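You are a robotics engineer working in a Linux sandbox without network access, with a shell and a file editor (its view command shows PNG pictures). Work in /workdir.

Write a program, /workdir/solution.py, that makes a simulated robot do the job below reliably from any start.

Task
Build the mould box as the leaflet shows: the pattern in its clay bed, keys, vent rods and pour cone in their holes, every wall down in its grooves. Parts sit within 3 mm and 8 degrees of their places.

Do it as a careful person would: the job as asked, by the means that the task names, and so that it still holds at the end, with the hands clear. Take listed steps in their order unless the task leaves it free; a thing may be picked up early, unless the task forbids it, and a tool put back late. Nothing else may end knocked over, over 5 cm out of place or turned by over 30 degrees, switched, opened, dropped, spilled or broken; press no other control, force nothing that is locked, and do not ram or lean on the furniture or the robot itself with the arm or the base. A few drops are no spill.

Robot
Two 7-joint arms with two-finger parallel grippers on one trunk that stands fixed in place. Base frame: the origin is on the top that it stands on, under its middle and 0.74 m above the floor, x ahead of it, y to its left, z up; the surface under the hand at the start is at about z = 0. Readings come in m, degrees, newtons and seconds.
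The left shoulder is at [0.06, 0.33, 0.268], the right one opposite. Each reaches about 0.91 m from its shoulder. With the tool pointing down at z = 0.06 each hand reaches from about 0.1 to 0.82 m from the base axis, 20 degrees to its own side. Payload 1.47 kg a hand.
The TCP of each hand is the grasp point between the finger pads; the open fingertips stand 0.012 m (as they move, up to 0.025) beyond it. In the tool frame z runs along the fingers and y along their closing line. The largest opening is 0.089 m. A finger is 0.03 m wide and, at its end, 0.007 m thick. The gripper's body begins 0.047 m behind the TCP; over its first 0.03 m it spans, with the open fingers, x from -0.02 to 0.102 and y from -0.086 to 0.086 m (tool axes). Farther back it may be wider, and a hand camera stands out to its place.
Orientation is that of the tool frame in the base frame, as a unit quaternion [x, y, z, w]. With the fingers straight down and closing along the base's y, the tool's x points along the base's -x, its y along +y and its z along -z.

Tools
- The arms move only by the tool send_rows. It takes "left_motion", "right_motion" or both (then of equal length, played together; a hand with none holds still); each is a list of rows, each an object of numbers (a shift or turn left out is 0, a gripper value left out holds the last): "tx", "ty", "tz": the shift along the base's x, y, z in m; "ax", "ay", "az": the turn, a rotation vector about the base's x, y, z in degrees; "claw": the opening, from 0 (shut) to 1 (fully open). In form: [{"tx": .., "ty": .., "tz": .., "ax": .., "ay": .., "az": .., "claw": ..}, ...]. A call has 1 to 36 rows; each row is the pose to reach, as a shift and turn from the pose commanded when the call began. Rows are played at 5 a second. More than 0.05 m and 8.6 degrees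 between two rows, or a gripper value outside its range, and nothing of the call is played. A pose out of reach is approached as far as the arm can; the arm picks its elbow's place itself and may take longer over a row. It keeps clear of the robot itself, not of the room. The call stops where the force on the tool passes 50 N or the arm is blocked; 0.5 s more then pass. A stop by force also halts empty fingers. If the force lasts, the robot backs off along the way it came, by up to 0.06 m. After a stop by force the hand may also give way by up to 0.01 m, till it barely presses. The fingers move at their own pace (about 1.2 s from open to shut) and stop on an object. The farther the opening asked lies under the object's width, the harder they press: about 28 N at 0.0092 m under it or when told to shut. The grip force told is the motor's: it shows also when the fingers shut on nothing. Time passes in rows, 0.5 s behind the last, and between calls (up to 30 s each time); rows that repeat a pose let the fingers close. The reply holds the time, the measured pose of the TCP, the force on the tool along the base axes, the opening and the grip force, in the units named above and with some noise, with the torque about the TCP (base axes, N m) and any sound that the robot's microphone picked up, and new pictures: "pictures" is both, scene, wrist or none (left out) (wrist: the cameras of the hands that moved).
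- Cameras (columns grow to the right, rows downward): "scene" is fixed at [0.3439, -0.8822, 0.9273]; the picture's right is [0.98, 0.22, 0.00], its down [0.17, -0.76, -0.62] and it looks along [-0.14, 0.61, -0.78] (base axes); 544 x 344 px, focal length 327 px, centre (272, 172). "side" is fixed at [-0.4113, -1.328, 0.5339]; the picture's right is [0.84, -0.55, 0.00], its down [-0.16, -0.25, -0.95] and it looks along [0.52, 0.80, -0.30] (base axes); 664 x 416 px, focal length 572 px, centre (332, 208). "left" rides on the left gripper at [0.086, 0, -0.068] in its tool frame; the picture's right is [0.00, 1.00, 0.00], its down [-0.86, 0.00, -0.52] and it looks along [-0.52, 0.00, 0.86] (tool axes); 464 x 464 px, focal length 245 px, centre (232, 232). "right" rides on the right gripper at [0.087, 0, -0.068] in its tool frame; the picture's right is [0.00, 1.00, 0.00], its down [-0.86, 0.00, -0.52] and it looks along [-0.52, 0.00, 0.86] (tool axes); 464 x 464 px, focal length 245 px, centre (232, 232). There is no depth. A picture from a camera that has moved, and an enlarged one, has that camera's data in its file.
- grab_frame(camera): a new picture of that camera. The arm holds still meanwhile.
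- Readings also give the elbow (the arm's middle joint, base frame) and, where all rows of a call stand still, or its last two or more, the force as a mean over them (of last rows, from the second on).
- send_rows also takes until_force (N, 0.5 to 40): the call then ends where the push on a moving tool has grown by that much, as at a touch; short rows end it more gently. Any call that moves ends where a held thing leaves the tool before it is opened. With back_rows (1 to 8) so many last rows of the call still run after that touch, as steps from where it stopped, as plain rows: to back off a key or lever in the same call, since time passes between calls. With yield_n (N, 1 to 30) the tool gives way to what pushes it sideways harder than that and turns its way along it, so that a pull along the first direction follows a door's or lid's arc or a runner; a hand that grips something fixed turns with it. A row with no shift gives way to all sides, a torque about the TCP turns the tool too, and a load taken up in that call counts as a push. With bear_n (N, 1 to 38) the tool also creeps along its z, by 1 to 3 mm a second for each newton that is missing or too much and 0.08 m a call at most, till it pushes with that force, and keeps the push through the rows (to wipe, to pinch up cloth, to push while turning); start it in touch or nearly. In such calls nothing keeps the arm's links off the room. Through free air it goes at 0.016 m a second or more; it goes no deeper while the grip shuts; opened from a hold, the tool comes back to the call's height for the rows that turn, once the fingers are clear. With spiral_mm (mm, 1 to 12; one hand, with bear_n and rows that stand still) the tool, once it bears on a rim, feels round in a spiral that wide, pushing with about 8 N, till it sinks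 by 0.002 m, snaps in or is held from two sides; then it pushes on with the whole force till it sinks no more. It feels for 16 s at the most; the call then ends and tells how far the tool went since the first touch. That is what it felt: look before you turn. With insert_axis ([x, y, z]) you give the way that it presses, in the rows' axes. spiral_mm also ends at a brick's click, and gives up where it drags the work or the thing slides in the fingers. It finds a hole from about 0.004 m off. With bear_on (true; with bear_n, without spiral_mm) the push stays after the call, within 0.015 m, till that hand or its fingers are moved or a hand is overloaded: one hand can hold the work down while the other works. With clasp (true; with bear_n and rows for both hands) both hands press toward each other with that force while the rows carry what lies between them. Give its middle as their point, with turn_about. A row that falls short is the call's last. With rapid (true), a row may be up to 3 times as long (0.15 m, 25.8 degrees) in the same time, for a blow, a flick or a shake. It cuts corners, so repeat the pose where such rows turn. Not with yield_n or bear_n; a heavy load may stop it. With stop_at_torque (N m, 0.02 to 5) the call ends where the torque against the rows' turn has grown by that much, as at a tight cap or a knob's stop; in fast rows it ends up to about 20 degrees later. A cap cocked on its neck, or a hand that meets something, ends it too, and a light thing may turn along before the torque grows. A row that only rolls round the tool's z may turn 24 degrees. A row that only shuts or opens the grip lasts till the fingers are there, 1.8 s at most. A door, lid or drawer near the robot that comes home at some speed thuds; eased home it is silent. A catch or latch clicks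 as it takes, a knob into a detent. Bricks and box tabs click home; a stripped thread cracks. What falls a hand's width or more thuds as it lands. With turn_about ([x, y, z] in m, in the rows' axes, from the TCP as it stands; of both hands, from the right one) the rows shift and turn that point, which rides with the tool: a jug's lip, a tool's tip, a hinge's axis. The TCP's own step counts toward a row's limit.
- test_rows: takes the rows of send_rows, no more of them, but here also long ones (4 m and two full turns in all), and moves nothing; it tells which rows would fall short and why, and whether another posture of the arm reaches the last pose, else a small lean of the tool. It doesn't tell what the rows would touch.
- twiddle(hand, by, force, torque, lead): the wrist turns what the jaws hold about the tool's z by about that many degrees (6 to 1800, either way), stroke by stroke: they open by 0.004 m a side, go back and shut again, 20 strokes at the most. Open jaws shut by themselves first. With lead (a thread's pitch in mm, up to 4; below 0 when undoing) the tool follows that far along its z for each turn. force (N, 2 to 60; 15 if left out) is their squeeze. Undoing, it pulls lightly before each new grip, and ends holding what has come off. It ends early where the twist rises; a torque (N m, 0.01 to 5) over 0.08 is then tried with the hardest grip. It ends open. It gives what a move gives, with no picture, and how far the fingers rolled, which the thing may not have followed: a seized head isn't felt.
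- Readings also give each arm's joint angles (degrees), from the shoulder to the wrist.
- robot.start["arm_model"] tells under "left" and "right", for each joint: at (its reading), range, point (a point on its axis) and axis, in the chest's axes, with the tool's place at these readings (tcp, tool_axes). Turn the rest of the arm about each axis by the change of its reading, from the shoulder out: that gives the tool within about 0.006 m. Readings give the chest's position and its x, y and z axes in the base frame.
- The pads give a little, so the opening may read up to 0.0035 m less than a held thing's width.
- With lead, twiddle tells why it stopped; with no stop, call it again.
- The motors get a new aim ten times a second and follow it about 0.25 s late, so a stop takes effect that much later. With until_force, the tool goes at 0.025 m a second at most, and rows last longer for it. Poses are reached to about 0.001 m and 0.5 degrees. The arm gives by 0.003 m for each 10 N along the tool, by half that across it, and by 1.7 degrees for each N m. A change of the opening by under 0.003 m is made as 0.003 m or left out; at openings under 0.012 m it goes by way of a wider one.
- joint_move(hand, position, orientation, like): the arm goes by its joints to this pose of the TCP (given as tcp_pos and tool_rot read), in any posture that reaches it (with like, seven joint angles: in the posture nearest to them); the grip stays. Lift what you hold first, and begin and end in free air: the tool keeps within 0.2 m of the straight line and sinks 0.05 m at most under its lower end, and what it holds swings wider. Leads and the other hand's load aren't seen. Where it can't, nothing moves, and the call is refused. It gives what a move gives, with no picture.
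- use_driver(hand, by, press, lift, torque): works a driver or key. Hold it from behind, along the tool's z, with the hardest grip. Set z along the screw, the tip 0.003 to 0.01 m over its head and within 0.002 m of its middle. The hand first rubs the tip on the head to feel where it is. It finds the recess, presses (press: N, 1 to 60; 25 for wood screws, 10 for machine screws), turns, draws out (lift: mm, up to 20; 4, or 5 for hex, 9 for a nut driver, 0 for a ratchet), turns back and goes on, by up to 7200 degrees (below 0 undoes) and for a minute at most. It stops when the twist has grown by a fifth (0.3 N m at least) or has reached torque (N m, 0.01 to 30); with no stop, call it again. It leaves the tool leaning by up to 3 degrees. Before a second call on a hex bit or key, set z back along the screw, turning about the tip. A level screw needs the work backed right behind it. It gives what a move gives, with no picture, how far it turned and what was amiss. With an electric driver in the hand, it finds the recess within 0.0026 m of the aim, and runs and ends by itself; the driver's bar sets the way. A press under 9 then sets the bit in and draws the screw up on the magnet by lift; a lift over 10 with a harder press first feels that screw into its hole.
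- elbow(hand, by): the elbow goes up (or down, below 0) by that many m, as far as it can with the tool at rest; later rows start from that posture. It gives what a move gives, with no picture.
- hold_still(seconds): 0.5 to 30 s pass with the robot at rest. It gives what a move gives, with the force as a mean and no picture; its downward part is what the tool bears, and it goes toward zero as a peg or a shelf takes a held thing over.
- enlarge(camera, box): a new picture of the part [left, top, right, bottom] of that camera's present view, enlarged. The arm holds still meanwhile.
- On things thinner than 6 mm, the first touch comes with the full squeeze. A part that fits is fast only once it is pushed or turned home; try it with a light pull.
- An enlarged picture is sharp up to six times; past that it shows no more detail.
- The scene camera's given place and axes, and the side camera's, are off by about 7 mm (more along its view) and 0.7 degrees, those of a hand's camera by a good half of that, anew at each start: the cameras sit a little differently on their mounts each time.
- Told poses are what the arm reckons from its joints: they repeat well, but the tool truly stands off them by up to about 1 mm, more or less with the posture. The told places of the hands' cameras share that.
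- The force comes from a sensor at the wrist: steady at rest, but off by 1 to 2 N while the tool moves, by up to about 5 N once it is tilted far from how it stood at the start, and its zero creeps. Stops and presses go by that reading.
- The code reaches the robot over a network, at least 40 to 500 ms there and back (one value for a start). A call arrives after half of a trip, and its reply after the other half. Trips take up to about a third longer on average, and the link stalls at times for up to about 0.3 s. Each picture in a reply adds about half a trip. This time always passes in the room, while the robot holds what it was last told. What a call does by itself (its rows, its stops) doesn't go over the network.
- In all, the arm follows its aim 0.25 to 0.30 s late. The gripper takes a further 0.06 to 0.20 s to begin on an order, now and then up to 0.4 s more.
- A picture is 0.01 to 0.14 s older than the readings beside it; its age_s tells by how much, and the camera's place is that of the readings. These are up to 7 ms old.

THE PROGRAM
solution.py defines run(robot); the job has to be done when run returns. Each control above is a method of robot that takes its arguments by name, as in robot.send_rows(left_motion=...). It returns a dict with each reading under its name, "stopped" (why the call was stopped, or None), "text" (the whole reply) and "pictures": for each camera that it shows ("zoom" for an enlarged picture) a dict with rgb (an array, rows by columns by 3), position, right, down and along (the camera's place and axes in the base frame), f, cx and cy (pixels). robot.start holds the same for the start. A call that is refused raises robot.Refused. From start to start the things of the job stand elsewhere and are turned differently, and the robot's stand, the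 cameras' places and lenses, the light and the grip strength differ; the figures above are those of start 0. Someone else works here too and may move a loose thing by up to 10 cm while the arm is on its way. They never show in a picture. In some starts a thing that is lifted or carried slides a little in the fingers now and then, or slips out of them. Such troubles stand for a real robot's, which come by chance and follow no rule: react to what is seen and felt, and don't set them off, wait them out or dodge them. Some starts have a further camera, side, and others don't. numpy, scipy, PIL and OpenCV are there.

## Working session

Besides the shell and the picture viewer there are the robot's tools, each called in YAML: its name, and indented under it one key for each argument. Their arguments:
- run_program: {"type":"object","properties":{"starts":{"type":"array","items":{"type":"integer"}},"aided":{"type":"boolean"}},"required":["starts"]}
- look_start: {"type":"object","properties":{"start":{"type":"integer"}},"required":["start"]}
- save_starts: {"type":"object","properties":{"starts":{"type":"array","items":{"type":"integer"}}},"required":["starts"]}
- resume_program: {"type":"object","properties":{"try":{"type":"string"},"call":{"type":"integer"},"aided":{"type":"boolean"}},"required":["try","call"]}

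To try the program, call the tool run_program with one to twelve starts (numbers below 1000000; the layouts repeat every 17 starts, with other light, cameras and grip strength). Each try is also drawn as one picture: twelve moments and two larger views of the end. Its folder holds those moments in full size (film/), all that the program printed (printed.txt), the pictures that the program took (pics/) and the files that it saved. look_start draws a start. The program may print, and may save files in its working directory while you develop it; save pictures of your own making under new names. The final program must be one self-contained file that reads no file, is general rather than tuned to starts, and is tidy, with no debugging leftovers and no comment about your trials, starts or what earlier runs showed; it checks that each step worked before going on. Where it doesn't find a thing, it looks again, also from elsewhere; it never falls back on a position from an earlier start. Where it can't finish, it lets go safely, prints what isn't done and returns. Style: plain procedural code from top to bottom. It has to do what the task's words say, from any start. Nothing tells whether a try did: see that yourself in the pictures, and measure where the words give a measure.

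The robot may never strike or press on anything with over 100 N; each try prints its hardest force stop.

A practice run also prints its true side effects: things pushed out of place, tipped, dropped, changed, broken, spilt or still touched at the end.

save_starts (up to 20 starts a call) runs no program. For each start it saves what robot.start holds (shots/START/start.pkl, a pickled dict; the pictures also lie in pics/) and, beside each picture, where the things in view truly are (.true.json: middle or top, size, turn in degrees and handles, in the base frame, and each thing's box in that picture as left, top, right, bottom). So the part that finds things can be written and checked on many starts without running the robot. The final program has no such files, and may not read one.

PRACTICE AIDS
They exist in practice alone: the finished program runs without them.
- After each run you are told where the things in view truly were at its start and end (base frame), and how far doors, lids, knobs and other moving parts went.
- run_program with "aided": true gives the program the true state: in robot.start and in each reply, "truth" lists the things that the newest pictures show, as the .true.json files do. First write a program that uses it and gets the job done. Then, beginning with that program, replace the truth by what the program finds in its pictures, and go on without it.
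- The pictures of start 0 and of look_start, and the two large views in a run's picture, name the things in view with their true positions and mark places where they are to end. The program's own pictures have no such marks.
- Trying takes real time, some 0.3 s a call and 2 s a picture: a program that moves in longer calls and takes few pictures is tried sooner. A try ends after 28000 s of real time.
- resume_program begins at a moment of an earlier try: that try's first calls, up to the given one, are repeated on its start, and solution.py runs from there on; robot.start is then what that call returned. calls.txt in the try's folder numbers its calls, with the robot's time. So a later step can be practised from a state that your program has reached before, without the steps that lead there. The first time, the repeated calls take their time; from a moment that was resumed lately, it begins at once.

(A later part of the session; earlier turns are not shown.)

```bash
cd /workdir && cat src/f_find.py
```

```text
# ---------------------------------------------------------------- finding things

CELL = 0.003
GRID_X, GRID_Y = np.arange(-0.12, 0.80, CELL), np.arange(-0.75, 0.75, CELL)
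GRID = np.stack(np.meshgrid(GRID_X, GRID_Y, indexing="ij"), -1)
LEVELS = np.arange(0.0015, 0.11, CELL)


def from_above(shot, image, height):
    """An image of this shot laid onto the grid, as if all that it shows lay at that height."""
    corner = np.array([GRID_X[0], GRID_Y[0], height]) - shot["pose"][:3, 3]
    lens = np.array([[shot["f"], 0, shot["centre"][0]], [0, shot["f"], shot["centre"][1]], [0, 0, 1]])
    warp = lens @ shot["pose"][:3, :3].T @ np.c_[[0, CELL, 0], [CELL, 0, 0], corner]
    return cv2.warpPerspective(np.float32(image), warp, GRID.shape[1::-1], flags=cv2.WARP_INVERSE_MAP | cv2.INTER_LINEAR)


def consensus(shots, images, height, doubt=0.5):
    """The mean of the shots' images at each grid cell of that height; less where few shots see the cell."""
    total = sum(from_above(shot, image * shot["free"], height) for shot, image in zip(shots, images))
    return total / (sum(from_above(shot, shot["free"], height) for shot in shots) + doubt)


def colour_map(shots, colour, height):
    return consensus(shots, [likeness(shot, colour) for shot in shots], height)


def patches(mask):
    """The connected parts of a mask, the largest first."""
    labels, count = ndimage.label(mask)
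    sizes = np.bincount(labels.ravel())[1:]
    return [labels == index + 1 for index in np.argsort(-sizes)[:6] if count]


def table_cast(shots):
    """The colour of the table top in these shots: most of what lies before the robot is table."""
    top = np.c_[GRID[90:210:3, 120:380:3].reshape(-1, 2), np.zeros(40 * 87)]
    colours = [sample(np.dstack(log_colour(shot)[:2]), project(shot, top))[sample(shot["free"], project(shot, top)) > 0.99]
               for shot in shots]
    return np.median(np.vstack(colours), axis=0)


def best_views(shots, point, count, size=0.03):
    """The shots that show a point and its surroundings free of the fingers, and largest."""
    def worth(shot):
        shown = sample(shot["free"], project(shot, point + size * np.vstack([np.eye(3), -np.eye(3), np.zeros(3)])))
        return shown[-1] * shown.mean() ** 4 * shot["f"] / np.linalg.norm(shot["pose"][:3, 3] - point)

    return [shot for shot in sorted(shots, key=worth, reverse=True)[:count] if worth(shot) > 0]


def board_guesses(shots):
    """Poses that the board might have, from the green of its clay."""
    guesses = []
    for patch in patches(colour_map(shots, "green", CLAY_TOP) > 0.5)[:3]:
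        corners = cv2.boxPoints(cv2.minAreaRect(np.float32(GRID[patch])))
        side = max(corners[1] - corners[0], corners[2] - corners[1], key=np.linalg.norm)
        guesses += [pose_of((*corners.mean(0), 0), (0, 0, heading(side) + turn)) for turn in (0, 180)]
    return guesses


def best_strip(image, strips, headings):
    """Where on the grid a set of strips (x range, y range, weight) sums the image highest: score and pose."""
    reach = int(np.ceil(max(np.hypot(np.abs(x).max(), np.abs(y).max()) for x, y, _ in strips) / CELL))
    offsets = np.moveaxis(np.mgrid[-reach:reach + 1, -reach:reach + 1, 0:1][..., 0], 0, -1) * CELL
    best = (-np.inf, None)
    for turn in headings:
        local = apply(pose_of(turn=(0, 0, -turn)), offsets)
        kernel = np.zeros(local.shape[:2], np.float32)
        for x, y, weight in strips:
            inside = np.prod([ramp(np.minimum(local[..., i] - low, high - local[..., i]), -CELL / 2, CELL / 2)
                              for i, (low, high) in enumerate((x, y))], axis=0)
            kernel += weight * inside / inside.sum()
        scores = cv2.filter2D(np.float32(image), -1, kernel, borderType=cv2.BORDER_CONSTANT)
        cell = np.unravel_index(scores.argmax(), scores.shape)
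        if scores[cell] > best[0]:
            best = (scores[cell], pose_of((*GRID[cell], 0), (0, 0, turn)))
    return best


def grid_in(pose):
    """The grid's cells in the axes of a pose on the table."""
    return (GRID - pose[:2, 3]) @ pose[:2, :2]


def find_fixtures(shots, board):
    """Heights on the grid of what only has to be avoided: wooden holders, the clay tub, the leaning leaflet."""
    wood = ndimage.binary_opening(colour_map(shots, "wood", 0.015) > 0.35, iterations=1)
    away = np.linalg.norm(GRID - board[:2, 3], axis=2) > 0.15
    tub = max((ndimage.binary_opening((colour_map(shots, "green", height) > 0.6) & away, iterations=8)
               for height in np.arange(0.06, 0.16, 0.02)), key=np.sum)
    heights = np.maximum(0.021 * wood, 0.14 * ndimage.binary_dilation(tub, iterations=4))
    foot_line = [((0, 0.012), (-0.21, 0.21), 0.7), ((0.012, 0.08), (-0.21, 0.21), 0.3), ((-0.012, 0), (-0.21, 0.21), -1)]
    white = (colour_map(shots, "white", 0.0) - 0.5) * (np.abs(GRID[..., 0] - 0.53) < 0.19)
    score, foot = best_strip(white, foot_line, np.arange(-24, 25, 2))
    if score > 0.3:
        behind, beside = np.moveaxis(grid_in(foot), -1, 0)
        heights = np.maximum(heights, np.minimum(1.5 * (behind + CELL), 0.27) * (np.abs(beside) < 0.23))
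    return heights


def face_of(kind, direction):
    """A function that gives the outline of the face of a wall or post that looks most nearly in that direction."""
    def outline(shot, pose):
        corners, facing = PARTS[kind]["shape"][0], direction @ pose[:3, :3]
        face = corners[np.argsort(corners[:, np.abs(facing).argmax()] * max(facing, key=abs))[4:]]
        order = cv2.convexHull(np.float32(project(shot, apply(pose, face))), returnPoints=False).ravel()
        return loop_outline(shot, pose, face[order], max(1.0, 0.0015 / pixel_size(shot, middle(kind, pose))))

    return outline


def part_outline(kind):
    return face_of(kind, UP) if kind in WALLS else outline_of(PARTS[kind]["shape"])


def middle(kind, pose):
    return apply(pose, [0, 0, PARTS[kind]["length"] / 2])


def fit_part(shots, kind, pose, spread, reach):
    features = [(shot, shot["free"], part_outline(kind), PARTS[kind]["colour"]) for shot in shots]
    return fit_pose(features, pose, pose_of(middle(kind, pose)), spread, reach)


def overlap(shots, kind, pose):
    """How well the part's colour fills its silhouette and leaves a rim around it free (0 to 1)."""
    scores = []
    for shot in shots:
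        like, shape = likeness(shot, PARTS[kind]["colour"]), placed_shape(kind, pose)
        inside = covered(shot, shape) & shot["free"]
        around = covered(shot, shape, 0.008 / pixel_size(shot, pose[:3, 3])) & shot["free"]
        if inside.sum() > 8:
            scores.append(like[inside].sum() / (inside.sum() + 0.5 * like[around & ~inside].sum()))
    return float(np.mean(scores)) if scores else 0.0


def pose_along(kind, centre, axis, roll=0.0):
    """The pose of a part with the centre of its bulk there and its z along axis."""
    slope = np.degrees(np.arccos(np.clip(axis[2], -1, 1)))
    return (pose_of(centre, (0, 0, heading(axis))) @ pose_of(turn=(0, slope, 0))
            @ pose_of((0, 0, -PARTS[kind]["bulk"]), (0, 0, roll)))


def guesses_for(kind, cloud):
    """Poses that a part might have in a cloud of its colour: each with its freedom and a bonus for being likely."""
    centre = cloud.mean(0)
    axis = np.linalg.eigh(np.cov(cloud.T))[1][:, -1]
    level = np.r_[np.linalg.eigh(np.cov(cloud[:, :2].T))[1][:, -1], 0]
    signs = (1, -1) if kind in HEADED else (1,)
    guesses = []
    for height, slope in PARTS[kind]["rests"]:
        plumb = slope % 180 == 0
        turning = 20 * (kind == "post" or not plumb)
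        for sign, roll in ((1, 0), (1, 45))[:1 + (kind == "post")] if plumb else [(sign, 0) for sign in signs]:
            direction = sign * level * np.sin(np.radians(slope)) + UP * np.cos(np.radians(slope))
            guesses.append((pose_along(kind, np.r_[centre[:2], height * MM], direction, roll),
                            level_spread(0.008, turning), 0.06))
            if centre[2] > height * MM + 0.008:
                guesses.append((pose_along(kind, centre, direction, roll), [0.006, 0.006, 0.008, 0, 0, turning], 0.02))
    if abs(axis[2]) < 0.97:
        guesses += [(pose_along(kind, centre, sign * axis), [0.005] * 3 + [10] * 3, 0.0) for sign in signs]
    return guesses


def pose_from_cloud(shots, kind, cloud):
    """The pose in which a part explains a cloud of its colour best, standing, lying or leaning; and how well."""
    shots = best_views(shots, cloud.mean(0), 5, PARTS[kind]["length"] / 2)
    fits = []
    for guess, spread, bonus in guesses_for(kind, cloud):
        pose, score = fit_part(shots, kind, guess, spread, max(0.006, PARTS[kind]["length"] / 12))
        sunk = np.vstack(placed_shape(kind, pose))[:, 2].min() < -0.003
        fits.append((pose, (score + overlap(shots, kind, pose)) / 2 + bonus - 0.2 * sunk))
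    return max(fits, key=lambda fit: fit[1])


def distance_from_axis(kind, pose, points):
    local = apply(inverse(pose), points)
    return np.linalg.norm(local - np.clip(local * UP, 0, PARTS[kind]["length"]), axis=-1)


def find_coloured(shots, kind, count, allowed):
    """Poses of up to so many parts of a kind, where the shots agree on its colour in allowed space."""
    part = PARTS[kind]
    volume = np.dstack([colour_map(shots, part["colour"], height) for height in LEVELS]) * allowed[..., None]
    volume = ndimage.uniform_filter(volume, max(1, int(part["width"] / CELL / 2)) | 1)
    found = []
    for _ in range(count + 4):
        peak = np.unravel_index(volume.argmax(), volume.shape)
        if volume[peak] < 0.2 or sum(score > 0.7 for _, score in found) >= count:
            break
        reach = int(part["length"] / CELL)
        window = tuple(slice(max(index - reach, 0), index + reach + 1) for index in peak[:2])
        near = volume[window]
        rows, columns, levels = np.indices(near.shape)
        points = np.concatenate([GRID[window][rows, columns], LEVELS[levels][..., None]], axis=3)
        labels, _ = ndimage.label(near > 0.7 * volume[peak], np.ones((3, 3, 3)))
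        core = labels == labels.ravel()[near.argmax()]
        core = ndimage.binary_dilation(core) if core.sum() < 8 else core
        pose, score = pose_from_cloud(shots, kind, points[core])
        near[ndimage.distance_transform_edt(~core) * CELL < part["width"] / 2 + 0.004] = 0
        if score > 0.6:
            near[distance_from_axis(kind, pose, points) < part["width"] / 2 + 0.006] = 0
        found.append((pose, score))
        found = [fit for fit in found if not any(
            rival[1] > fit[1] and distance_from_axis(kind, rival[0], middle(kind, fit[0])) < 0.8 * part["width"]
            for rival in found)]
    return [pose for pose, score in sorted(found, key=lambda fit: -fit[1])[:count] if score > 0.38]


def upper_edge(kind):
    """The strips that make the picture of a standing wall from above: a bright line with less around it."""
    half = PARTS[kind]["shape"][0][:, 0].max()
    return ([((-half, half), (-0.003, 0.003), 1)]
            + [((-half, half), np.sort([sign * 0.005, sign * 0.011]), -0.45) for sign in (1, -1)]
            + [(np.sort([sign * (half + 0.002), sign * (half + 0.012)]), (-0.003, 0.003), -0.15) for sign in (1, -1)])


def find_walls(shots, counts, allowed):
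    """Kinds and poses of the walls that stand in the rack, from the bright lines of their upper edges."""
    images = [likeness(shot, "white") * np.exp(np.minimum(likeness(shot, "light"), 1.0)) for shot in shots]
    bright = consensus(shots, images, 0.078) * allowed
    found = []
    for kind, enough in (("long wall", 0.75), ("short wall", 0.55)):
        untried, half = bright.copy(), PARTS[kind]["shape"][0][:, 0].max()
        for _ in range(counts[kind] + 2):
            if sum(wall[0] == kind for wall in found) >= counts[kind]:
                break
            _, line = best_strip(untried, upper_edge(kind), np.arange(0, 180, 2))
            guess = shifted(line, 0.006 * UP)
            pose, score = fit_part(best_views(shots, middle(kind, guess), 4, 0.07), kind, guess, level_spread(0.004, 2), 0.004)
            strip = (np.abs(grid_in(line)) < (half + 0.01, 0.008)).all(2)
            untried[strip] = 0
            DEV('wall', kind=kind, at=pose[:2, 3].round(3), score=round(score, 2))  #dev
            if score > enough:
                bright[strip] = 0
                found.append((kind, pose))
    return found
```

```bash
cd /workdir && cat src/g_plan.py
```

```text
# ---------------------------------------------------------------- choosing grips

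# Ways to hold a part: the tool's tilts from the part's z (degrees); the height of a point on the part's axis, how far
# it lies from the fingertips and from the pads' middle line toward the part's top (mm); a cost.
# The costly ones are for parts that have fallen over.
GRIPS = {
    "pattern": [((90,), 49, 7, 0, 0), ((90,), 49, 2.5, 0, 3), ((45,), 45, 0, 6, 4)],
    "key": [((0,), 19, 5.5, 0, 0), ((20, 35), 19, 4, -9, 0), ((35,), 17, 0, 8, 4), ((45,), 17, 0, 6.7, 4),
            ((55,), 17, 0, 4.5, 4), ((90,), 17, 6, 0, 4), ((125, 135), 16.5, 0, 0, 4), ((180,), 16, 4, 0, 4)],
    "rod": [((0, 20, 35), 49, 20, 0, 0), ((0, 20, 35), 49, 11, 0, 1), ((35, 45, 55), 46, 0, 12.5, 4),
            ((90,), 30, 2.5, 0, 4)],
    "cone": [((0, 20, 35), 53, 20, 0, 0), ((0, 20, 35), 53, 8, 0, 1), ((25, 35, 45), 40, 0, 0, 4),
             ((80,), 48, 9, 0, 4), ((125, 135), 52, 0, 9, 4), ((180,), 45, 10, 0, 4)],
    "post": [((0, 20, 35), 77, 20, 0, 0), ((0, 20, 35), 77, 11, 0, 1), ((35, 45, 55), 62, 0, 0, 4),
             ((90,), 44, 9, 0, 4), ((90,), 44, -8, 0, 6)],
    "short wall": [((0, 20, 35), 61, 12, 0, 0)],
    "long wall": [((0, 20, 35), 61, 12, 0, 0)],
}
HOVER = 0.035
# Where the hands meet to pass on a wall, and how far off the wall's middle the second one takes it.
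MEETING = np.array([0.36, 0.0, 0.22])
TAKEN_AT = 0.028


def surface_points(pieces):
    points = []
    for piece in pieces:
        axes = [np.linspace(low, high, int((high - low) / CELL) + 2) for low, high in zip(piece.min(0), piece.max(0))]
        lattice = np.stack(np.meshgrid(*axes), -1).reshape(-1, 3)
        planes = ConvexHull(piece).equations
        height = (lattice @ planes[:, :3].T + planes[:, 3]).max(1)
        points += [piece, lattice[(height < 1e-6) & (height > -0.7 * CELL)]]
    return np.vstack(points)


@functools.lru_cache(None)
def surface_of(kind):
    return surface_points(BOARD_SHAPE if kind == "board" else PARTS[kind]["shape"])


def fixture_points(heights):
    """Points on the fixtures of a height map, and on the robot's own bases and mast."""
    for centre, radius, height in [(SHOULDER[hand][:2], 0.064, 0.012) for hand in HANDS] + [((0, 0), 0.05, 0.3)]:
        heights = np.maximum(heights, height * (np.linalg.norm(GRID - centre, axis=2) < radius))
    points = [np.c_[GRID[heights > 0], heights[heights > 0]]]
    for level in np.arange(0.006, 0.3, 0.012):
        rim = (heights > level) & ~ndimage.binary_erosion(heights > level)
        points.append(np.c_[GRID[rim], np.full(rim.sum(), level)])
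    return np.vstack(points)


def seat_of(job, place):
    return job["board"] @ place["pose"]


def known_parts(job, but=None):
    """Kind and pose of each part that lies about or is built in, except the thing or place but."""
    return ([(thing["kind"], thing["pose"]) for thing in job["things"] if thing is not but]
            + [(place["kind"], seat_of(job, place)) for place in job["places"] if place["filled"] and place is not but])


def obstacles_for(job, thing):
    """Points on all that stands about besides this thing: those of the board, and the rest."""
    rest = [apply(pose, surface_of(kind)) for kind, pose in known_parts(job, thing)]
    return apply(job["board"], surface_of("board")), np.vstack(rest + [job["fixtures"]])


def crowding(obstacles, pose, openings):
    """The cost of a hand's nearness to things; infinite where it would touch them or the table."""
    boxes = [piece for opening in openings for piece in hand_boxes(opening)]
    lowest = apply(pose, np.array(boxes))[..., 2].min(1)
    if lowest.min() < -0.002 or lowest[len(finger_boxes(0)):len(hand_boxes(0))].min() < 0.004:
        return np.inf
    board, rest = (clearance(points, pose, boxes) for points in obstacles)
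    if min(board, rest) < 0.0005:
        return np.inf
    return 4 * (1 - rest / 0.012) ** 3 + (1 - board / 0.012) ** 3


def strain(job, hand, pose):
    """The cost of a pose for an arm; infinite where it can hardly be reached."""
    wrist = pose[:3, 3] - 0.24 * pose[:3, 2]
    if wrist[2] < 0.14 or abs(pose[2, 1]) > 0.5:
        return np.inf
    _, bearing, _, turn, tilt = around_base(hand, pose)
    reach, apart = (np.hypot(*(wrist - SHOULDER[arm])[:2]) for arm in (hand, other(hand)))
    if not 0.155 < reach < 0.74 or apart < 0.17 or abs(turn) > 150 or abs(bearing) > 125:
        return np.inf
    limits = [ramp(reach, 0.25, 0.18), ramp(reach, 0.6, 0.74), ramp(apart, 0.25, 0.17), ramp(abs(turn), 95, 150),
              ramp(-SIDE[hand] * bearing, 45, 70)]
    failures = sum(is_near(pose, failed, 0.04, 20) + 0.4 * (is_near(pose, failed, 0.04, 180) and pose[:3, 2] @ failed[:3, 2] > 0.97)
                   for arm, failed in job["failed"] if arm == hand)
    return 3 * np.square(limits).sum() + abs(turn) / 300 + abs(tilt) / 15 + 10 * abs(pose[2, 1]) + 4 * failures


def is_upright(pose):
    return pose[2, 2] > 0.999


def is_plumb(pose):
    return abs(pose[2, 2]) > 0.999


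def turned(pose, turns):
    return [pose @ pose_of(turn=(0, 0, turn)) for turn in turns]


def alike_poses(kind, pose):
    """The poses that such a part can't be told apart in."""
    if kind in ROUND and is_plumb(pose):
        return turned(pose, range(0, 360, 15))
    if kind in ROUND:
        pose = pose_along(kind, apply(pose, [0, 0, PARTS[kind]["bulk"]]), pose[:3, 2])
    poses = turned(pose, (0,) if kind == "post" else (0, 180))
    if kind not in HEADED and not is_upright(pose):
        axis = unit(np.array([1, kind == "post", 0], float))
        poses += [alike @ pose_of((0, 0, PARTS[kind]["length"]), 180 * axis) for alike in poses]
    return poses


def grips_for(kind):
    """Ways in which the hand may hold a part: the tool's pose in the part's frame, the width held and a cost."""
    width, grips = PARTS[kind]["width"], []
    sides = (0, 90, 180, 270) if kind == "post" else (0,)
    alongs = (0, 26, -26) if kind in WALLS else (0,)
    for tilts, height, depth, offset, cost in GRIPS[kind]:
        for tilt, side, along in itertools.product(np.union1d(tilts, np.negative(tilts)), sides, alongs):
            pads = pose_of((-np.sign(tilt) * offset * MM, 0, depth * MM - fingertip(width)))
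            grips.append(dict(pose=tool_pose((along * MM, 0, height * MM), side, tilt) @ pads, width=width,
                              cost=cost + abs(along) / 50))
    return grips


def long_axis(kind, pose):
    return pose[:3, 0 if kind in WALLS else 2]


def rough_grips(kind, pose, tilts=(0, 25, -25), offsets=(0, 11, 25, 45)):
    """Ways to get hold of a part from above just as it lies, at any turn and off the middle of the pads."""
    def contacts(local):
        between = local[np.abs(local[:, 0]) < 0.015]
        return np.array([between[side * between[:, 1] >= (side * between[:, 1]).max() - 0.0005].mean(0)
                         for side in (-1, 1)]) if len(between) > 8 else np.full((2, 3), np.nan)

    points, grips = apply(pose, surface_of(kind)), []
    for turn, tilt, offset in itertools.product(range(0, 360, 15), tilts, np.union1d(offsets, np.negative(offsets))):
        tool = tool_pose(apply(pose, [0, 0, PARTS[kind]["bulk"]]), heading(long_axis(kind, pose)) + turn, tilt)
        tool = tool @ pose_of((offset * MM, 0, 0))
        widest = contacts(apply(inverse(tool), points))
        width = widest[1, 1] - widest[0, 1]
        if not 0.8 * PARTS[kind]["width"] < width < 0.077:
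            continue
        tool = tool @ pose_of((0, widest[:, 1].mean(), widest[:, 2].max() + 0.006 - fingertip(width)))
        tool = shifted(tool, UP * max(0.0, 0.0005 - apply(tool, np.vstack(finger_boxes(width)))[:, 2].min()))
        local = apply(inverse(tool), points)
        across = np.diff(contacts(local[local[:, 2] < fingertip(width) - 0.002]), axis=0)[0]
        if across[1] > width - 0.001 and clearance(points, tool, hand_boxes(width + 0.006)) > 0.001:
            grips.append(dict(pose=inverse(pose) @ tool, width=width,
                              cost=abs(offset) / 15 + 12 * np.hypot(*across[::2]) / width + 30 * width))
    return grips


def open_seats(job, thing):
    """The open places as targets for a part. A post has to stand before its grooves can be seen."""
    kind = thing["kind"]
    return [dict(place=place, pose=pose, depth=place["depth"], cost=0.0) for place in job["places"]
            if place["kind"] == kind and not place["filled"] and (kind != "post" or is_upright(thing["pose"]))
            for pose in alike_poses(kind, seat_of(job, place))]


def standing_at(kind, spot):
    """The poses in which a part may be stood on a spot of the table."""
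    return [] if kind == "pattern" else turned(pose_of((*spot[:2], 0)), range(0, 360, 30))


def lying_at(kind, spot):
    """The poses in which a part may be laid on a spot of the table: along or across the way to an arm's base."""
    height, slope = next(rest for rest in PARTS[kind]["rests"][::-1] if rest[1] % 180)
    axes = [(pose_of(turn=(0, 0, heading(spot - SHOULDER[hand][:2]) + side)) @ pose_of(turn=(0, slope, 0)))[:3, 2]
            for hand, side in itertools.product(HANDS, range(0, 360, 90))]
    return [pose for axis in axes for pose in turned(pose_along(kind, (*spot, height * MM), axis), (0, 180))]


def as_it_lies(kind, pose, point, headings):
    """The poses of a part that keeps its slope, with its middle over a point and its lowest end at that height."""
    lowest = np.vstack(placed_shape(kind, pose))[:, 2].min()
    level = shifted(pose, -np.r_[middle(kind, pose)[:2], lowest])
    return [pose_of(point, (0, 0, toward - heading(long_axis(kind, pose)))) @ level for toward in headings]


def on_table(poses, cost, **memory):
    return [dict(place=None, pose=pose, depth=0.0, cost=cost, memory=dict(memory)) for pose in poses]


def free_spots(job, thing, roughly=False):
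    """Targets on the table where a part can be set down, to be gripped anew or by the other hand."""
    def clear(poses, gap):
        return [pose for pose in poses if nearest.query(apply(pose, surface_of(kind)[::5])[:, :2])[0].min() > gap]

    kind, nearest = thing["kind"], KDTree(np.vstack(obstacles_for(job, thing))[:, :2])
    spots = np.array(list(itertools.product(np.arange(0.14, 0.47, 0.04), np.arange(-0.48, 0.5, 0.04))))
    room = nearest.query(spots)[0]
    costs = [3 * ramp(free, 0.11, 0.04) + 3 * np.linalg.norm(spot - job["board"][:2, 3])
             + sum(min(strain(job, hand, tool_pose((*spot, 0.05), heading(spot - SHOULDER[hand][:2]))), 3) for hand in HANDS)
             for spot, free in zip(spots, room)]
    targets = []
    for index in [index for index in np.argsort(costs) if room[index] > 0.04][:20]:
        if roughly:
            poses = as_it_lies(kind, thing["pose"], (*spots[index], 0), range(0, 360, 30))
            targets += on_table(clear(poses, 0.03), costs[index], leads_on=True)
            continue
        targets += on_table(clear(standing_at(kind, spots[index]), 0.02), costs[index])
        if kind == "pattern" or not is_upright(thing["pose"]) and kind not in WALLS:
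            targets += on_table(clear(lying_at(kind, spots[index]), 0.03), costs[index] + 12)
    return targets


def leads_on(job, thing, target):
    """Whether a part that is set down at a target can be taken on from there: to its place, or onto its foot."""
    if target["place"]:
        return True
    if "leads_on" not in target["memory"]:
        kind, moved = thing["kind"], dict(thing, pose=target["pose"])
        later = dict(job, things=[moved if another is thing else another for another in job["things"]])
        onward = open_seats(later, moved)
        if not is_upright(moved["pose"]):
            onward += on_table(standing_at(kind, middle(kind, moved["pose"])), 0.0)
        target["memory"]["leads_on"] = choose_plan(later, moved, grips_for(kind), onward, in_earnest=False) is not None
    return target["memory"]["leads_on"]


def lowest_tip(tool, width):
    return apply(tool, np.vstack(finger_boxes(width)))[:, 2].min()


def release_gap(target, tool, width):
    """How far above its seat a part has to be let go so that the fingertips stay over the clay."""
    return max(0.0, CLAY_TOP + 0.001 - lowest_tip(tool, width)) if target["place"] else 0.0


def hover_over(kind, pick):
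    """The pose over a pick from which the hand looks at the part and comes down."""
    top = np.vstack(placed_shape(kind, pick["pose"]))[:, 2].max()
    return shifted(pick["tool"], UP * (top + HOVER - lowest_tip(pick["tool"], pick["width"])))


def weigh_pick(pick, obstacles):
    """Adds the cost of the room that the fingers have at a pick, and chooses how far they open."""
    openings = [(min(pick["width"] + play, FULL_OPENING), extra) for play, extra in ((0.012, 0), (0.006, 1.5))]
    cost, pick["opening"] = min((crowding(obstacles, pick["tool"], [opening]) + extra, opening) for opening, extra in openings)
    pick["cost"] += cost


def weigh_put(put, obstacles):
    """Adds the cost of the room that the fingers have at a target."""
    put["gap"] = release_gap(put, put["tool"], put["width"])
    put["cost"] += np.inf if put["gap"] > 0.45 * put["depth"] else 100 * put["gap"] + crowding(
        obstacles, shifted(put["tool"], UP * put["gap"]), [put["width"], put["width"] + 0.006])


def way_to(job, hand, start, put, wrist=None):
    """The poses from start over a target, and down to a little under it."""
    over_target = shifted(put["tool"], UP * (put["depth"] + HOVER))
    return route(job, hand, start, over_target, wrist) + straight(over_target, shifted(put["tool"], -0.012 * UP), 0.02)


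def out_of_reach(job, hand, kind, pick, put):
    """Asks the robot about the way to a pick and on to a target; returns the end that it can't reach, or None."""
    park(job, other(hand))
    over_part = hover_over(kind, pick)
    fetch = route_from_here(job, hand, over_part) + straight(over_part, shifted(pick["tool"], -0.008 * UP), 0.02)
    if in_reach(job, hand, fetch + [over_part] + way_to(job, hand, over_part, put), pick["opening"]):
        return None
    return put if in_reach(job, hand, fetch, pick["opening"]) else pick


def cheapest_first(ends):
    return sorted((end for end in ends if end["cost"] < np.inf), key=lambda end: end["cost"])


def ends_for(job, hand, grip, ends):
    """Picks or puts: these ends of a way, each with the tool's pose for that grip and the arm's strain there."""
    return cheapest_first(dict(end, tool=end["pose"] @ grip["pose"], width=grip["width"],
                               cost=end["cost"] + strain(job, hand, end["pose"] @ grip["pose"])) for end in ends)


def choose_plan(job, thing, grips, targets, in_earnest=True):
    """The cheapest way to take a part to one of these targets, or None. In earnest, the robot is asked about it."""
    kind, obstacles, refusals = thing["kind"], obstacles_for(job, thing), 0
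    sources = [dict(pose=pose, cost=0.0) for pose in alike_poses(kind, thing["pose"])]
    ways = [dict(hand=hand, grip=grip, cost=grip["cost"] + 0.4 * (hand != job["working"]),
                 picks=ends_for(job, hand, grip, sources), puts=None) for hand in HANDS for grip in grips]
    while refusals < 60:
        ways = [way for way in ways if way["picks"] and way["puts"] != []]
        if not ways:
            break
        way = min(ways, key=lambda way: way["cost"] + sum(ends[0]["cost"] for ends in (way["picks"], way["puts"]) if ends))
        hand, pick, put, changed = way["hand"], way["picks"][0], way["puts"] and way["puts"][0], [way]
        if "opening" not in pick:
            weigh_pick(pick, obstacles)
        elif put is None:
            way["puts"] = ends_for(job, hand, way["grip"], targets)
        elif "gap" not in put:
            weigh_put(put, obstacles)
        elif in_earnest and not leads_on(job, thing, put):
            put["cost"] = np.inf
        else:
            refused = out_of_reach(job, hand, kind, pick, put) if in_earnest else None
            if refused is None:
                return dict(hand=hand, thing=thing, pick=pick, put=put, cost=way["cost"] + pick["cost"] + put["cost"])
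            refusals, changed = refusals + 1, [way for way in ways if way["hand"] == hand]
            for end in [end for way in changed for end in way["picks"] + (way["puts"] or [])]:
                if is_near(end["tool"], refused["tool"], 0.03, 17):
                    end["cost"] = np.inf
        for way in changed:
            way.update(picks=cheapest_first(way["picks"]), puts=way["puts"] and cheapest_first(way["puts"]))
    return None


def choose_put(job, targets):
    """The cheapest of these targets that the part in the hand can be taken to, or None."""
    load = job["load"]
    hand, obstacles = load["hand"], obstacles_for(job, None)
    puts = ends_for(job, hand, dict(pose=inverse(load["held"]), width=load["width"]), targets)[:60]
    for put in puts:
        weigh_put(put, obstacles)
    wrist = job["now"][hand + "_joint angles"][6]
    return next((put for put in cheapest_first(puts)[:20] if in_reach(job, hand, way_to(job, hand, job["aim"][hand], put, wrist))), None)


def plan_for(job, thing):
    """A way to take a part to its place; else to a free spot, or to the other hand, to be gripped anew; or None.

    A wall that lies flat is taken by its edges, and the other hand takes it from there by its faces.
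    """
    kind = thing["kind"]
    pose = thing["pose"] = alike_poses(kind, thing["pose"])[0]
    plan = choose_plan(job, thing, grips_for(kind), open_seats(job, thing))
    if plan is None:
        plan = choose_plan(job, thing, grips_for(kind), free_spots(job, thing))
    if plan is None and kind in WALLS and abs(pose[2, 1]) > 0.995:
        meetings = on_table(as_it_lies(kind, pose, MEETING, (0, 180)), 0.0, leads_on=True, meeting=True)
        plan = choose_plan(job, thing, rough_grips(kind, pose, (0,), (11, 25)), meetings)
    return plan or choose_plan(job, thing, rough_grips(kind, pose), free_spots(job, thing, roughly=True))
```

```bash
cd /workdir && sed -n 1,330p src/h_job.py
```

```text
# ---------------------------------------------------------------- looking the table over

STATIONS = [(70, 0.37), (30, 0.37), (-10, 0.37), (-42, 0.37), (-68, 0.37), (-35, 0.55), (5, 0.53)]
PATIENCE = 8


def begin(robot):
    """All that the program knows about the robot and the work."""
    job = dict(robot=robot, now={}, mount={hand: np.eye(4) for hand in HANDS}, cast={hand: np.zeros(2) for hand in HANDS},
               calibrated=set(), surveys=0, board=None, things=[], fixtures=np.zeros((0, 3)), working=None, load=None,
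               failed=[], setbacks=collections.Counter())
    note(job, robot.start)
    job["aim"] = {hand: measured(job, hand) for hand in HANDS}
    job["bracket"] = {hand: inverse(told_pose(robot.grab_frame(camera=hand)["pictures"][hand])) @ job["aim"][hand]
                      for hand in HANDS}
    job["places"] = [dict(kind=kind, pose=pose_of(np.array(foot) * MM, turn), depth=depth * MM, filled=False)
                     for kind, foot, turn, depth in PLACES]
    return job


def open_count(job, kind):
    return sum(place["kind"] == kind and not place["filled"] for place in job["places"])


def pieces_of(parts):
    return [piece for kind, pose in parts for piece in placed_shape(kind, pose)]


def go_to_look(job, hand, poses):
    """Takes the open hand to the first of these poses that is free and in reach; returns whether there was one."""
    park(job, other(hand))
    for pose in poses:
        if (clearance(job["fixtures"], pose, hand_boxes(FULL_OPENING)) > 0.01
                and in_reach(job, hand, route_from_here(job, hand, pose), FULL_OPENING)):
            travel(job, hand, pose, FULL_OPENING)
            return True
    return False


def look_from_stations(job, hand):
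    """Shots of the whole table from high up; each survey takes them from other places."""
    turn, outward = (-90, -50, -120)[job["surveys"] % 3], (0, 0.04, -0.05)[job["surveys"] % 3]
    return [look(job, hand) for bearing, radius in STATIONS
            if go_to_look(job, hand, [station(hand, bearing, radius + outward, turn=turn), station(hand, bearing)])]


def look_around(job, hand, point, size=None, back=0.05):
    """Close shots of a point, each with the wrist turned differently; with a size, enlarged ones as well.

    The hand stands back from the point by so much, which makes the camera look at it more from the side.
    """
    offset, side, shots = point - SHOULDER[hand], SIDE[hand], []
    radius, bearing = np.clip(np.hypot(*offset[:2]), 0.25, 0.58), max(side * heading(offset), -58)
    for turn in (-110, 0, 110):
        poses = [station(hand, bearing, radius, height, turn, 0) for height in (0.2, 0.28)]
        if go_to_look(job, hand, [shifted(pose, by * pose[:3, 0]) for pose in poses for by in (back, -0.04)]):
            shots.append(look(job, hand))
            if size:
                shots.append(look_closer(job, shots[-1], point + size * np.vstack([np.eye(3), -np.eye(3)])))
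    return shots


def nearer_hand(point):
    return min(HANDS, key=lambda hand: abs(np.hypot(*(point - SHOULDER[hand])[:2]) - 0.35))


def board_features(job, shot, hidden=()):
    """What shows where the board is: its clay, its plate and its posts, as far as other parts leave them free."""
    parts = known_parts(job)
    usable = shot["free"] & ~covered(shot, pieces_of(parts + list(hidden)), 1.0)
    clay = [apply(job["board"], piece) for piece in BOARD_SHAPE[1:]]
    features = [(shot, usable, clay_edges, "green"),
                (shot, usable & ~covered(shot, clay, 1.0), outline_of(BOARD_SHAPE[:1]), "dark")]
    usable = shot["free"] & ~covered(shot, pieces_of([part for part in parts if part[0] in WALLS] + list(hidden)), 1.0)
    for place in job["places"]:
        if place["kind"] == "post" and place["filled"]:
            upper = apply(place["pose"], box((-12.9, 12.9), (-12.9, 12.9), (14, 88)))
            features.append((shot, usable, outline_of([upper]), "orange"))
    return features


def locate_board(job, shots):
    """Finds the board from the green of its clay, or again where it was."""
    guesses, fits = board_guesses(shots), []
    if job["board"] is not None:
        guesses = [job["board"]] + [guess for guess in guesses if guess[:3, 0] @ job["board"][:3, 0] > 0]
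    for guess in guesses:
        features = [feature for shot in best_views(shots, guess[:3, 3], 3, 0.08)
                    for feature in board_features(dict(job, board=guess), shot)]
        fits.append(fit_pose(features, guess, guess, level_spread(0.01, 5), 0.008))
    pose, score = max(fits, key=lambda fit: fit[1] + 0.1 * (fit is fits[0]) * (job["board"] is not None), default=(None, 0))
    DEV('locate', scores=np.array([fit[1] for fit in fits]).round(2))  #dev
    if score < 0.35:
        raise Trouble("the board is not to be seen")
    job["board"] = pose


def check_board(job, shots, hidden=(), near=None):
    """Corrects the board's pose from close shots; with near, only from what lies around that point."""
    def around(outline):
        def part(shot, pose):
            points, normals = outline(shot, pose)
            keep = np.linalg.norm((apply(pose, points) - near)[:, :2], axis=1) < 0.125
            return points[keep], normals[keep]

        return outline if near is None else part

    features = [(shot, usable, around(outline), colour) for view in shots
                for shot, usable, outline, colour in board_features(job, view, hidden)]
    pose, score = fit_pose(features, job["board"], job["board"], level_spread(0.001, 0.4), 0.003)
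    DEV('board', shots=shots, before=job["board"], pose=pose, score=score, hidden=hidden, near=near)  #dev
    if score < 0.4:
        raise Trouble("the board is not where it was")
    job["board"] = pose


def with_grooves(shots, pose):
    """A standing post's pose, turned so that its grooves lie where the shots show notches in its top."""
    def tone(shot, side, points):
        return np.log(sample(shot["rgb"], project(shot, apply(side, [(x * MM, y * MM, 0.088) for x, y in points]))) + 8)

    def notch(shot, side):
        face = np.median(tone(shot, side, [(0, 0), (3, 0), (9, 8), (9, -8), (3, 5), (3, -5)]), axis=0)
        return np.linalg.norm(tone(shot, side, itertools.product((8, 9.5, 11), (-1.8, 0, 1.8))) - face, axis=1).mean()

    sides, shots = turned(pose, (0, 90, 180, 270)), best_views(shots, apply(pose, [0, 0, 0.088]), 3, 0.013) or shots
    notches = [np.median([notch(shot, side) for shot in shots]) for side in sides]
    DEV('notches', values=np.round(notches, 2).astype(float))  #dev
    return sides[np.minimum(notches, np.roll(notches, -1)).argmax()]


def seen_in(job, shots, place):
    """The pose of the part that the shots show in a place; None if there is none. What is unclear is as believed."""
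    kind, seat, believed = place["kind"], seat_of(job, place), place["filled"]
    others = pieces_of(part for part in known_parts(job, place) if kind not in WALLS or part[0] != "post")
    shots = [dict(shot, free=shot["free"] & ~covered(shot, others, 1.0)) for shot in shots]
    outline = higher_than(CLAY_TOP + (-0.001 if kind == "pattern" else 0.004), part_outline(kind))
    if sum(sample(shot["free"], project(shot, apply(seat, outline(shot, seat)[0]))).mean() for shot in shots) < 0.3:
        DEV('unseen', kind=kind)  #dev
        return seat if believed else None
    coloured = overlap(shots, kind, shifted(seat, UP * 0.5 * place["depth"] * (kind == "post")))
    if not believed and coloured < 0.08:
        return None
    features = [(shot, shot["free"], outline, PARTS[kind]["colour"]) for shot in shots]
    lifts = np.arange(0, place["depth"] + 0.002, 0.004)
    pose, score = fit_height(features, seat, pose_of(middle(kind, seat)), lifts, margin=0.3 if believed else 0.1)
    DEV('inspect', shots=shots if len(shots) == 1 else [], kind=kind, before=seat, pose=pose, score=score, coloured=coloured)  #dev
    if score < 0.5:
        return seat if believed and (score > 0.35 or coloured > 0.3) else None
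    return with_grooves(shots, pose) if kind == "post" else pose


def sits_right(job, place, pose, slack=0.003):
    seat = seat_of(job, place)
    return pose is not None and pose[2, 3] - seat[2, 3] < slack and is_near(pose, seat, 2 * slack, 6)


def inspect(job, shots, places):
    """Sees whether these places hold their parts. A part that stands proud of its place counts as a loose one."""
    for place in places:
        pose = seen_in(job, shots, place)
        place["filled"] = sits_right(job, place, pose, 0.005 if place["filled"] else 0.003)
        if pose is not None and not place["filled"]:
            plumb = min(turned(seat_of(job, place), (0, 90, 180, 270)), key=lambda side: gap_between(side, pose)[1])
            job["things"].append(dict(kind=place["kind"], pose=shifted(plumb, pose[:3, 3] - plumb[:3, 3]), studied=True))
            DEV('proud', kind=place["kind"])  #dev


def take_stock(job, shots, allowed):
    """Adds the parts that are not accounted for to the loose things, as far as the shots show them in allowed space."""
    def fresh(colour):
        known = pieces_of(part for part in known_parts(job) if PARTS[part[0]]["colour"] == colour)
        return [dict(shot, counts=~covered(shot, known, 0.01 * shot["f"])) for shot in shots]

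    missing = {kind: open_count(job, kind) - sum(thing["kind"] == kind for thing in job["things"]) for kind in PARTS}
    found = [(kind, pose) for kind in PARTS if kind not in WALLS and missing[kind] > 0
             for pose in find_coloured(fresh(PARTS[kind]["colour"]), kind, missing[kind], allowed)]
    if any(missing[kind] > 0 for kind in WALLS):
        found += find_walls(fresh("white"), missing, allowed)
    things = []
    for kind, pose in found:
        seated = [place for place in job["places"] if place["kind"] == kind and not place["filled"]
                  and sits_right(job, place, with_grooves(shots, pose) if kind == "post"
                                 else nearest_alike(kind, pose, seat_of(job, place)))]
        if seated:
            seated[0]["filled"] = True
        else:
            things.append(dict(kind=kind, pose=pose, studied=False))
    job["things"] += things
    return things


def survey(job):
    """Looks the whole table over: the board, what is built in, what lies about, and what is in the way."""
    for hand in sorted(HANDS, key=lambda hand: -SIDE[hand] * measured(job, hand)[1, 3]):
        park(job, hand)
    job["things"] = []
    job["surveys"] += 1
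    far = {hand: look_from_stations(job, hand) for hand in HANDS}
    if not all(far.values()):
        raise Trouble("a hand can't look at the table")
    for hand in set(HANDS) - job["calibrated"]:
        job["cast"][hand][:] = table_cast(far[hand])
    locate_board(job, far["left"] + far["right"])
    close = []
    for hand in HANDS[::-1]:
        own = look_around(job, hand, job["board"][:3, 3], back=0.05 if hand in job["calibrated"] else -0.04)
        if hand not in job["calibrated"]:
            score = calibrate(job, hand, far[hand], own) if len(own) > 1 else 0.0
            DEV('calibrated', hand=hand, score=score, views=len(own), mount=np.r_[job["mount"][hand][:3, 3] / MM, turn_of(job["mount"][hand])].round(1))  #dev
            if score < 0.6:
                raise Trouble("the board does not look as expected")
            job["calibrated"].add(hand)
        close += own
    shots = far["left"] + far["right"] + close
    DEV('stations', shots=shots, board=job["board"])  #dev
    check_board(job, close)
    inspect(job, close, job["places"])
    job["heights"] = find_fixtures(shots, job["board"])
    job["fixtures"] = fixture_points(job["heights"])
    take_stock(job, shots, job["heights"] < 0.03)
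    DEV('survey')  #dev


def study(job, thing):
    """Looks at a part from close by and from several sides, and notes what is truly there."""
    point, length = middle(thing["kind"], thing["pose"]), np.ptp(surface_of(thing["kind"]), axis=0).max()
    job["things"] = [another for another in job["things"] if another is not thing]
    shots = look_around(job, nearer_hand(point), point, length / 2 + 0.03)
    near = np.linalg.norm(GRID - point[:2], axis=2) < length / 2 + 0.12
    found = take_stock(job, shots, near & (job["heights"] < 0.03)) if shots else []
    DEV('study', shots=shots, kind=thing["kind"], before=thing["pose"], found=found)  #dev
    if not found:
        raise Trouble(f"the {thing['kind']} is not where it was")
    for new in found:
        new["studied"] = np.linalg.norm(middle(new["kind"], new["pose"]) - point) < 0.03


# ---------------------------------------------------------------- picking a part up

def check_thing(job, hand, thing):
    """Looks at a part from where the hand is and corrects its pose; returns whether it is as expected."""
    kind, shot = thing["kind"], look(job, hand)
    turning = 0 if kind in ROUND and is_plumb(thing["pose"]) else 10
    pose, score = fit_part([shot], kind, thing["pose"], level_spread(0.006, turning), 0.006)
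    DEV('check', shots=[shot], kind=kind, before=thing["pose"], pose=pose, score=score)  #dev
    if score < (0.4 if thing["studied"] else 0.62):
        return False
    thing["pose"] = with_grooves([shot], pose) if kind == "post" and is_upright(pose) else pose
    return True


def nearest_alike(kind, pose, like):
    """Of the poses that a part can't be told apart in, the one nearest to like."""
    if kind in ROUND and is_plumb(pose):
        return shifted(like, pose[:3, 3] - like[:3, 3])
    return min(alike_poses(kind, pose), key=lambda alike: gap_between(alike, like)[1])


def is_as_supplied(thing):
    """Whether a part stands as it was laid out, rather than as it has fallen."""
    kind, pose = thing["kind"], thing["pose"]
    height, slope = PARTS[kind]["rests"][0]
    return (abs(apply(pose, [0, 0, PARTS[kind]["bulk"]])[2] - height * MM) < 0.001
            and abs(pose[2, 2] - np.cos(np.radians(slope))) < 0.001)


def next_plan(job, kind):
    """A plan for a part of this kind; those nearest to the board go first."""
    for thing in [thing for thing in job["things"] if thing["kind"] == kind]:
        if not is_as_supplied(thing) and not thing["studied"]:
            study(job, thing)
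    things = [thing for thing in job["things"] if thing["kind"] == kind]
    for thing in sorted(things, key=lambda thing: np.linalg.norm((middle(kind, thing["pose"]) - job["board"][:3, 3])[:2])):
        plan = plan_for(job, thing)
        if plan:
            return plan
    raise Trouble(f"there is no way to grip the {kind}" if things else f"the {kind} is not to be seen")


def approach(job, kind):
    """Brings a hand over a part of this kind, sees it there, and returns the plan for it."""
    for _ in range(10):
        plan = next_plan(job, kind)
        hand, thing, pick = plan["hand"], plan["thing"], plan["pick"]
        DEV('plan', kind=kind, plan=plan)  #dev
        travel(job, hand, hover_over(kind, pick), pick["opening"])
        if check_thing(job, hand, thing):
            pose = nearest_alike(kind, thing["pose"], pick["pose"])
            if is_near(pose, pick["pose"], 0.003, 5):
                pick.update(pose=pose, tool=pose @ inverse(pick["pose"]) @ pick["tool"])
                refused = out_of_reach(job, hand, kind, pick, plan["put"])
                if refused is None:
                    return plan
                job["failed"].append((hand, refused["tool"]))
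        elif thing["studied"]:
            raise Trouble(f"the {kind} is not where it was")
        else:
            study(job, thing)
    raise Trouble(f"the {kind} does not keep still")


def is_holding(job):
    load = job["load"]
    return load is not None and opening_of(job, load["hand"]) > min(load["width"], PARTS[load["kind"]]["width"]) - 0.0035


def take_hold(job, hand, kind, pick):
    """Brings the fingers round a part by feel and shuts them."""
    if feel(job, hand, pick["tool"], 5) and not is_near(measured(job, hand), pick["tool"], 0.004, 3):
        job["failed"].append((hand, pick["tool"]))
        raise Trouble(f"the fingers met something beside the {kind}")
    set_opening(job, hand, 0.0)
    off, width = inverse(measured(job, hand)) @ pick["tool"], opening_of(job, hand)
    DEV('gripped', hand=hand, change=off)  #dev
    if not min(pick["width"], PARTS[kind]["width"]) - 0.0035 < width < pick["width"] + 0.003:
        set_opening(job, hand, pick["opening"])
        job["failed"].append((hand, pick["tool"]))
        raise Trouble(f"the fingers missed the {kind}")
    held = pose_of(off[:3, 3] * (1, 0, 1), turn_of(off) * (0, 1, 0)) @ inverse(pick["tool"]) @ pick["pose"]
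    job["load"] = dict(hand=hand, kind=kind, held=held, width=width, origin=[])


def pick_up(job, plan):
    hand, kind, pick = plan["hand"], plan["thing"]["kind"], plan["pick"]
    move(job, hand, shifted(hover_over(kind, pick), UP * (0.008 - HOVER)))
    take_hold(job, hand, kind, pick)
    job["load"]["origin"] = [dict(place=None, pose=pick["pose"], depth=0.025, cost=-10.0)]
```

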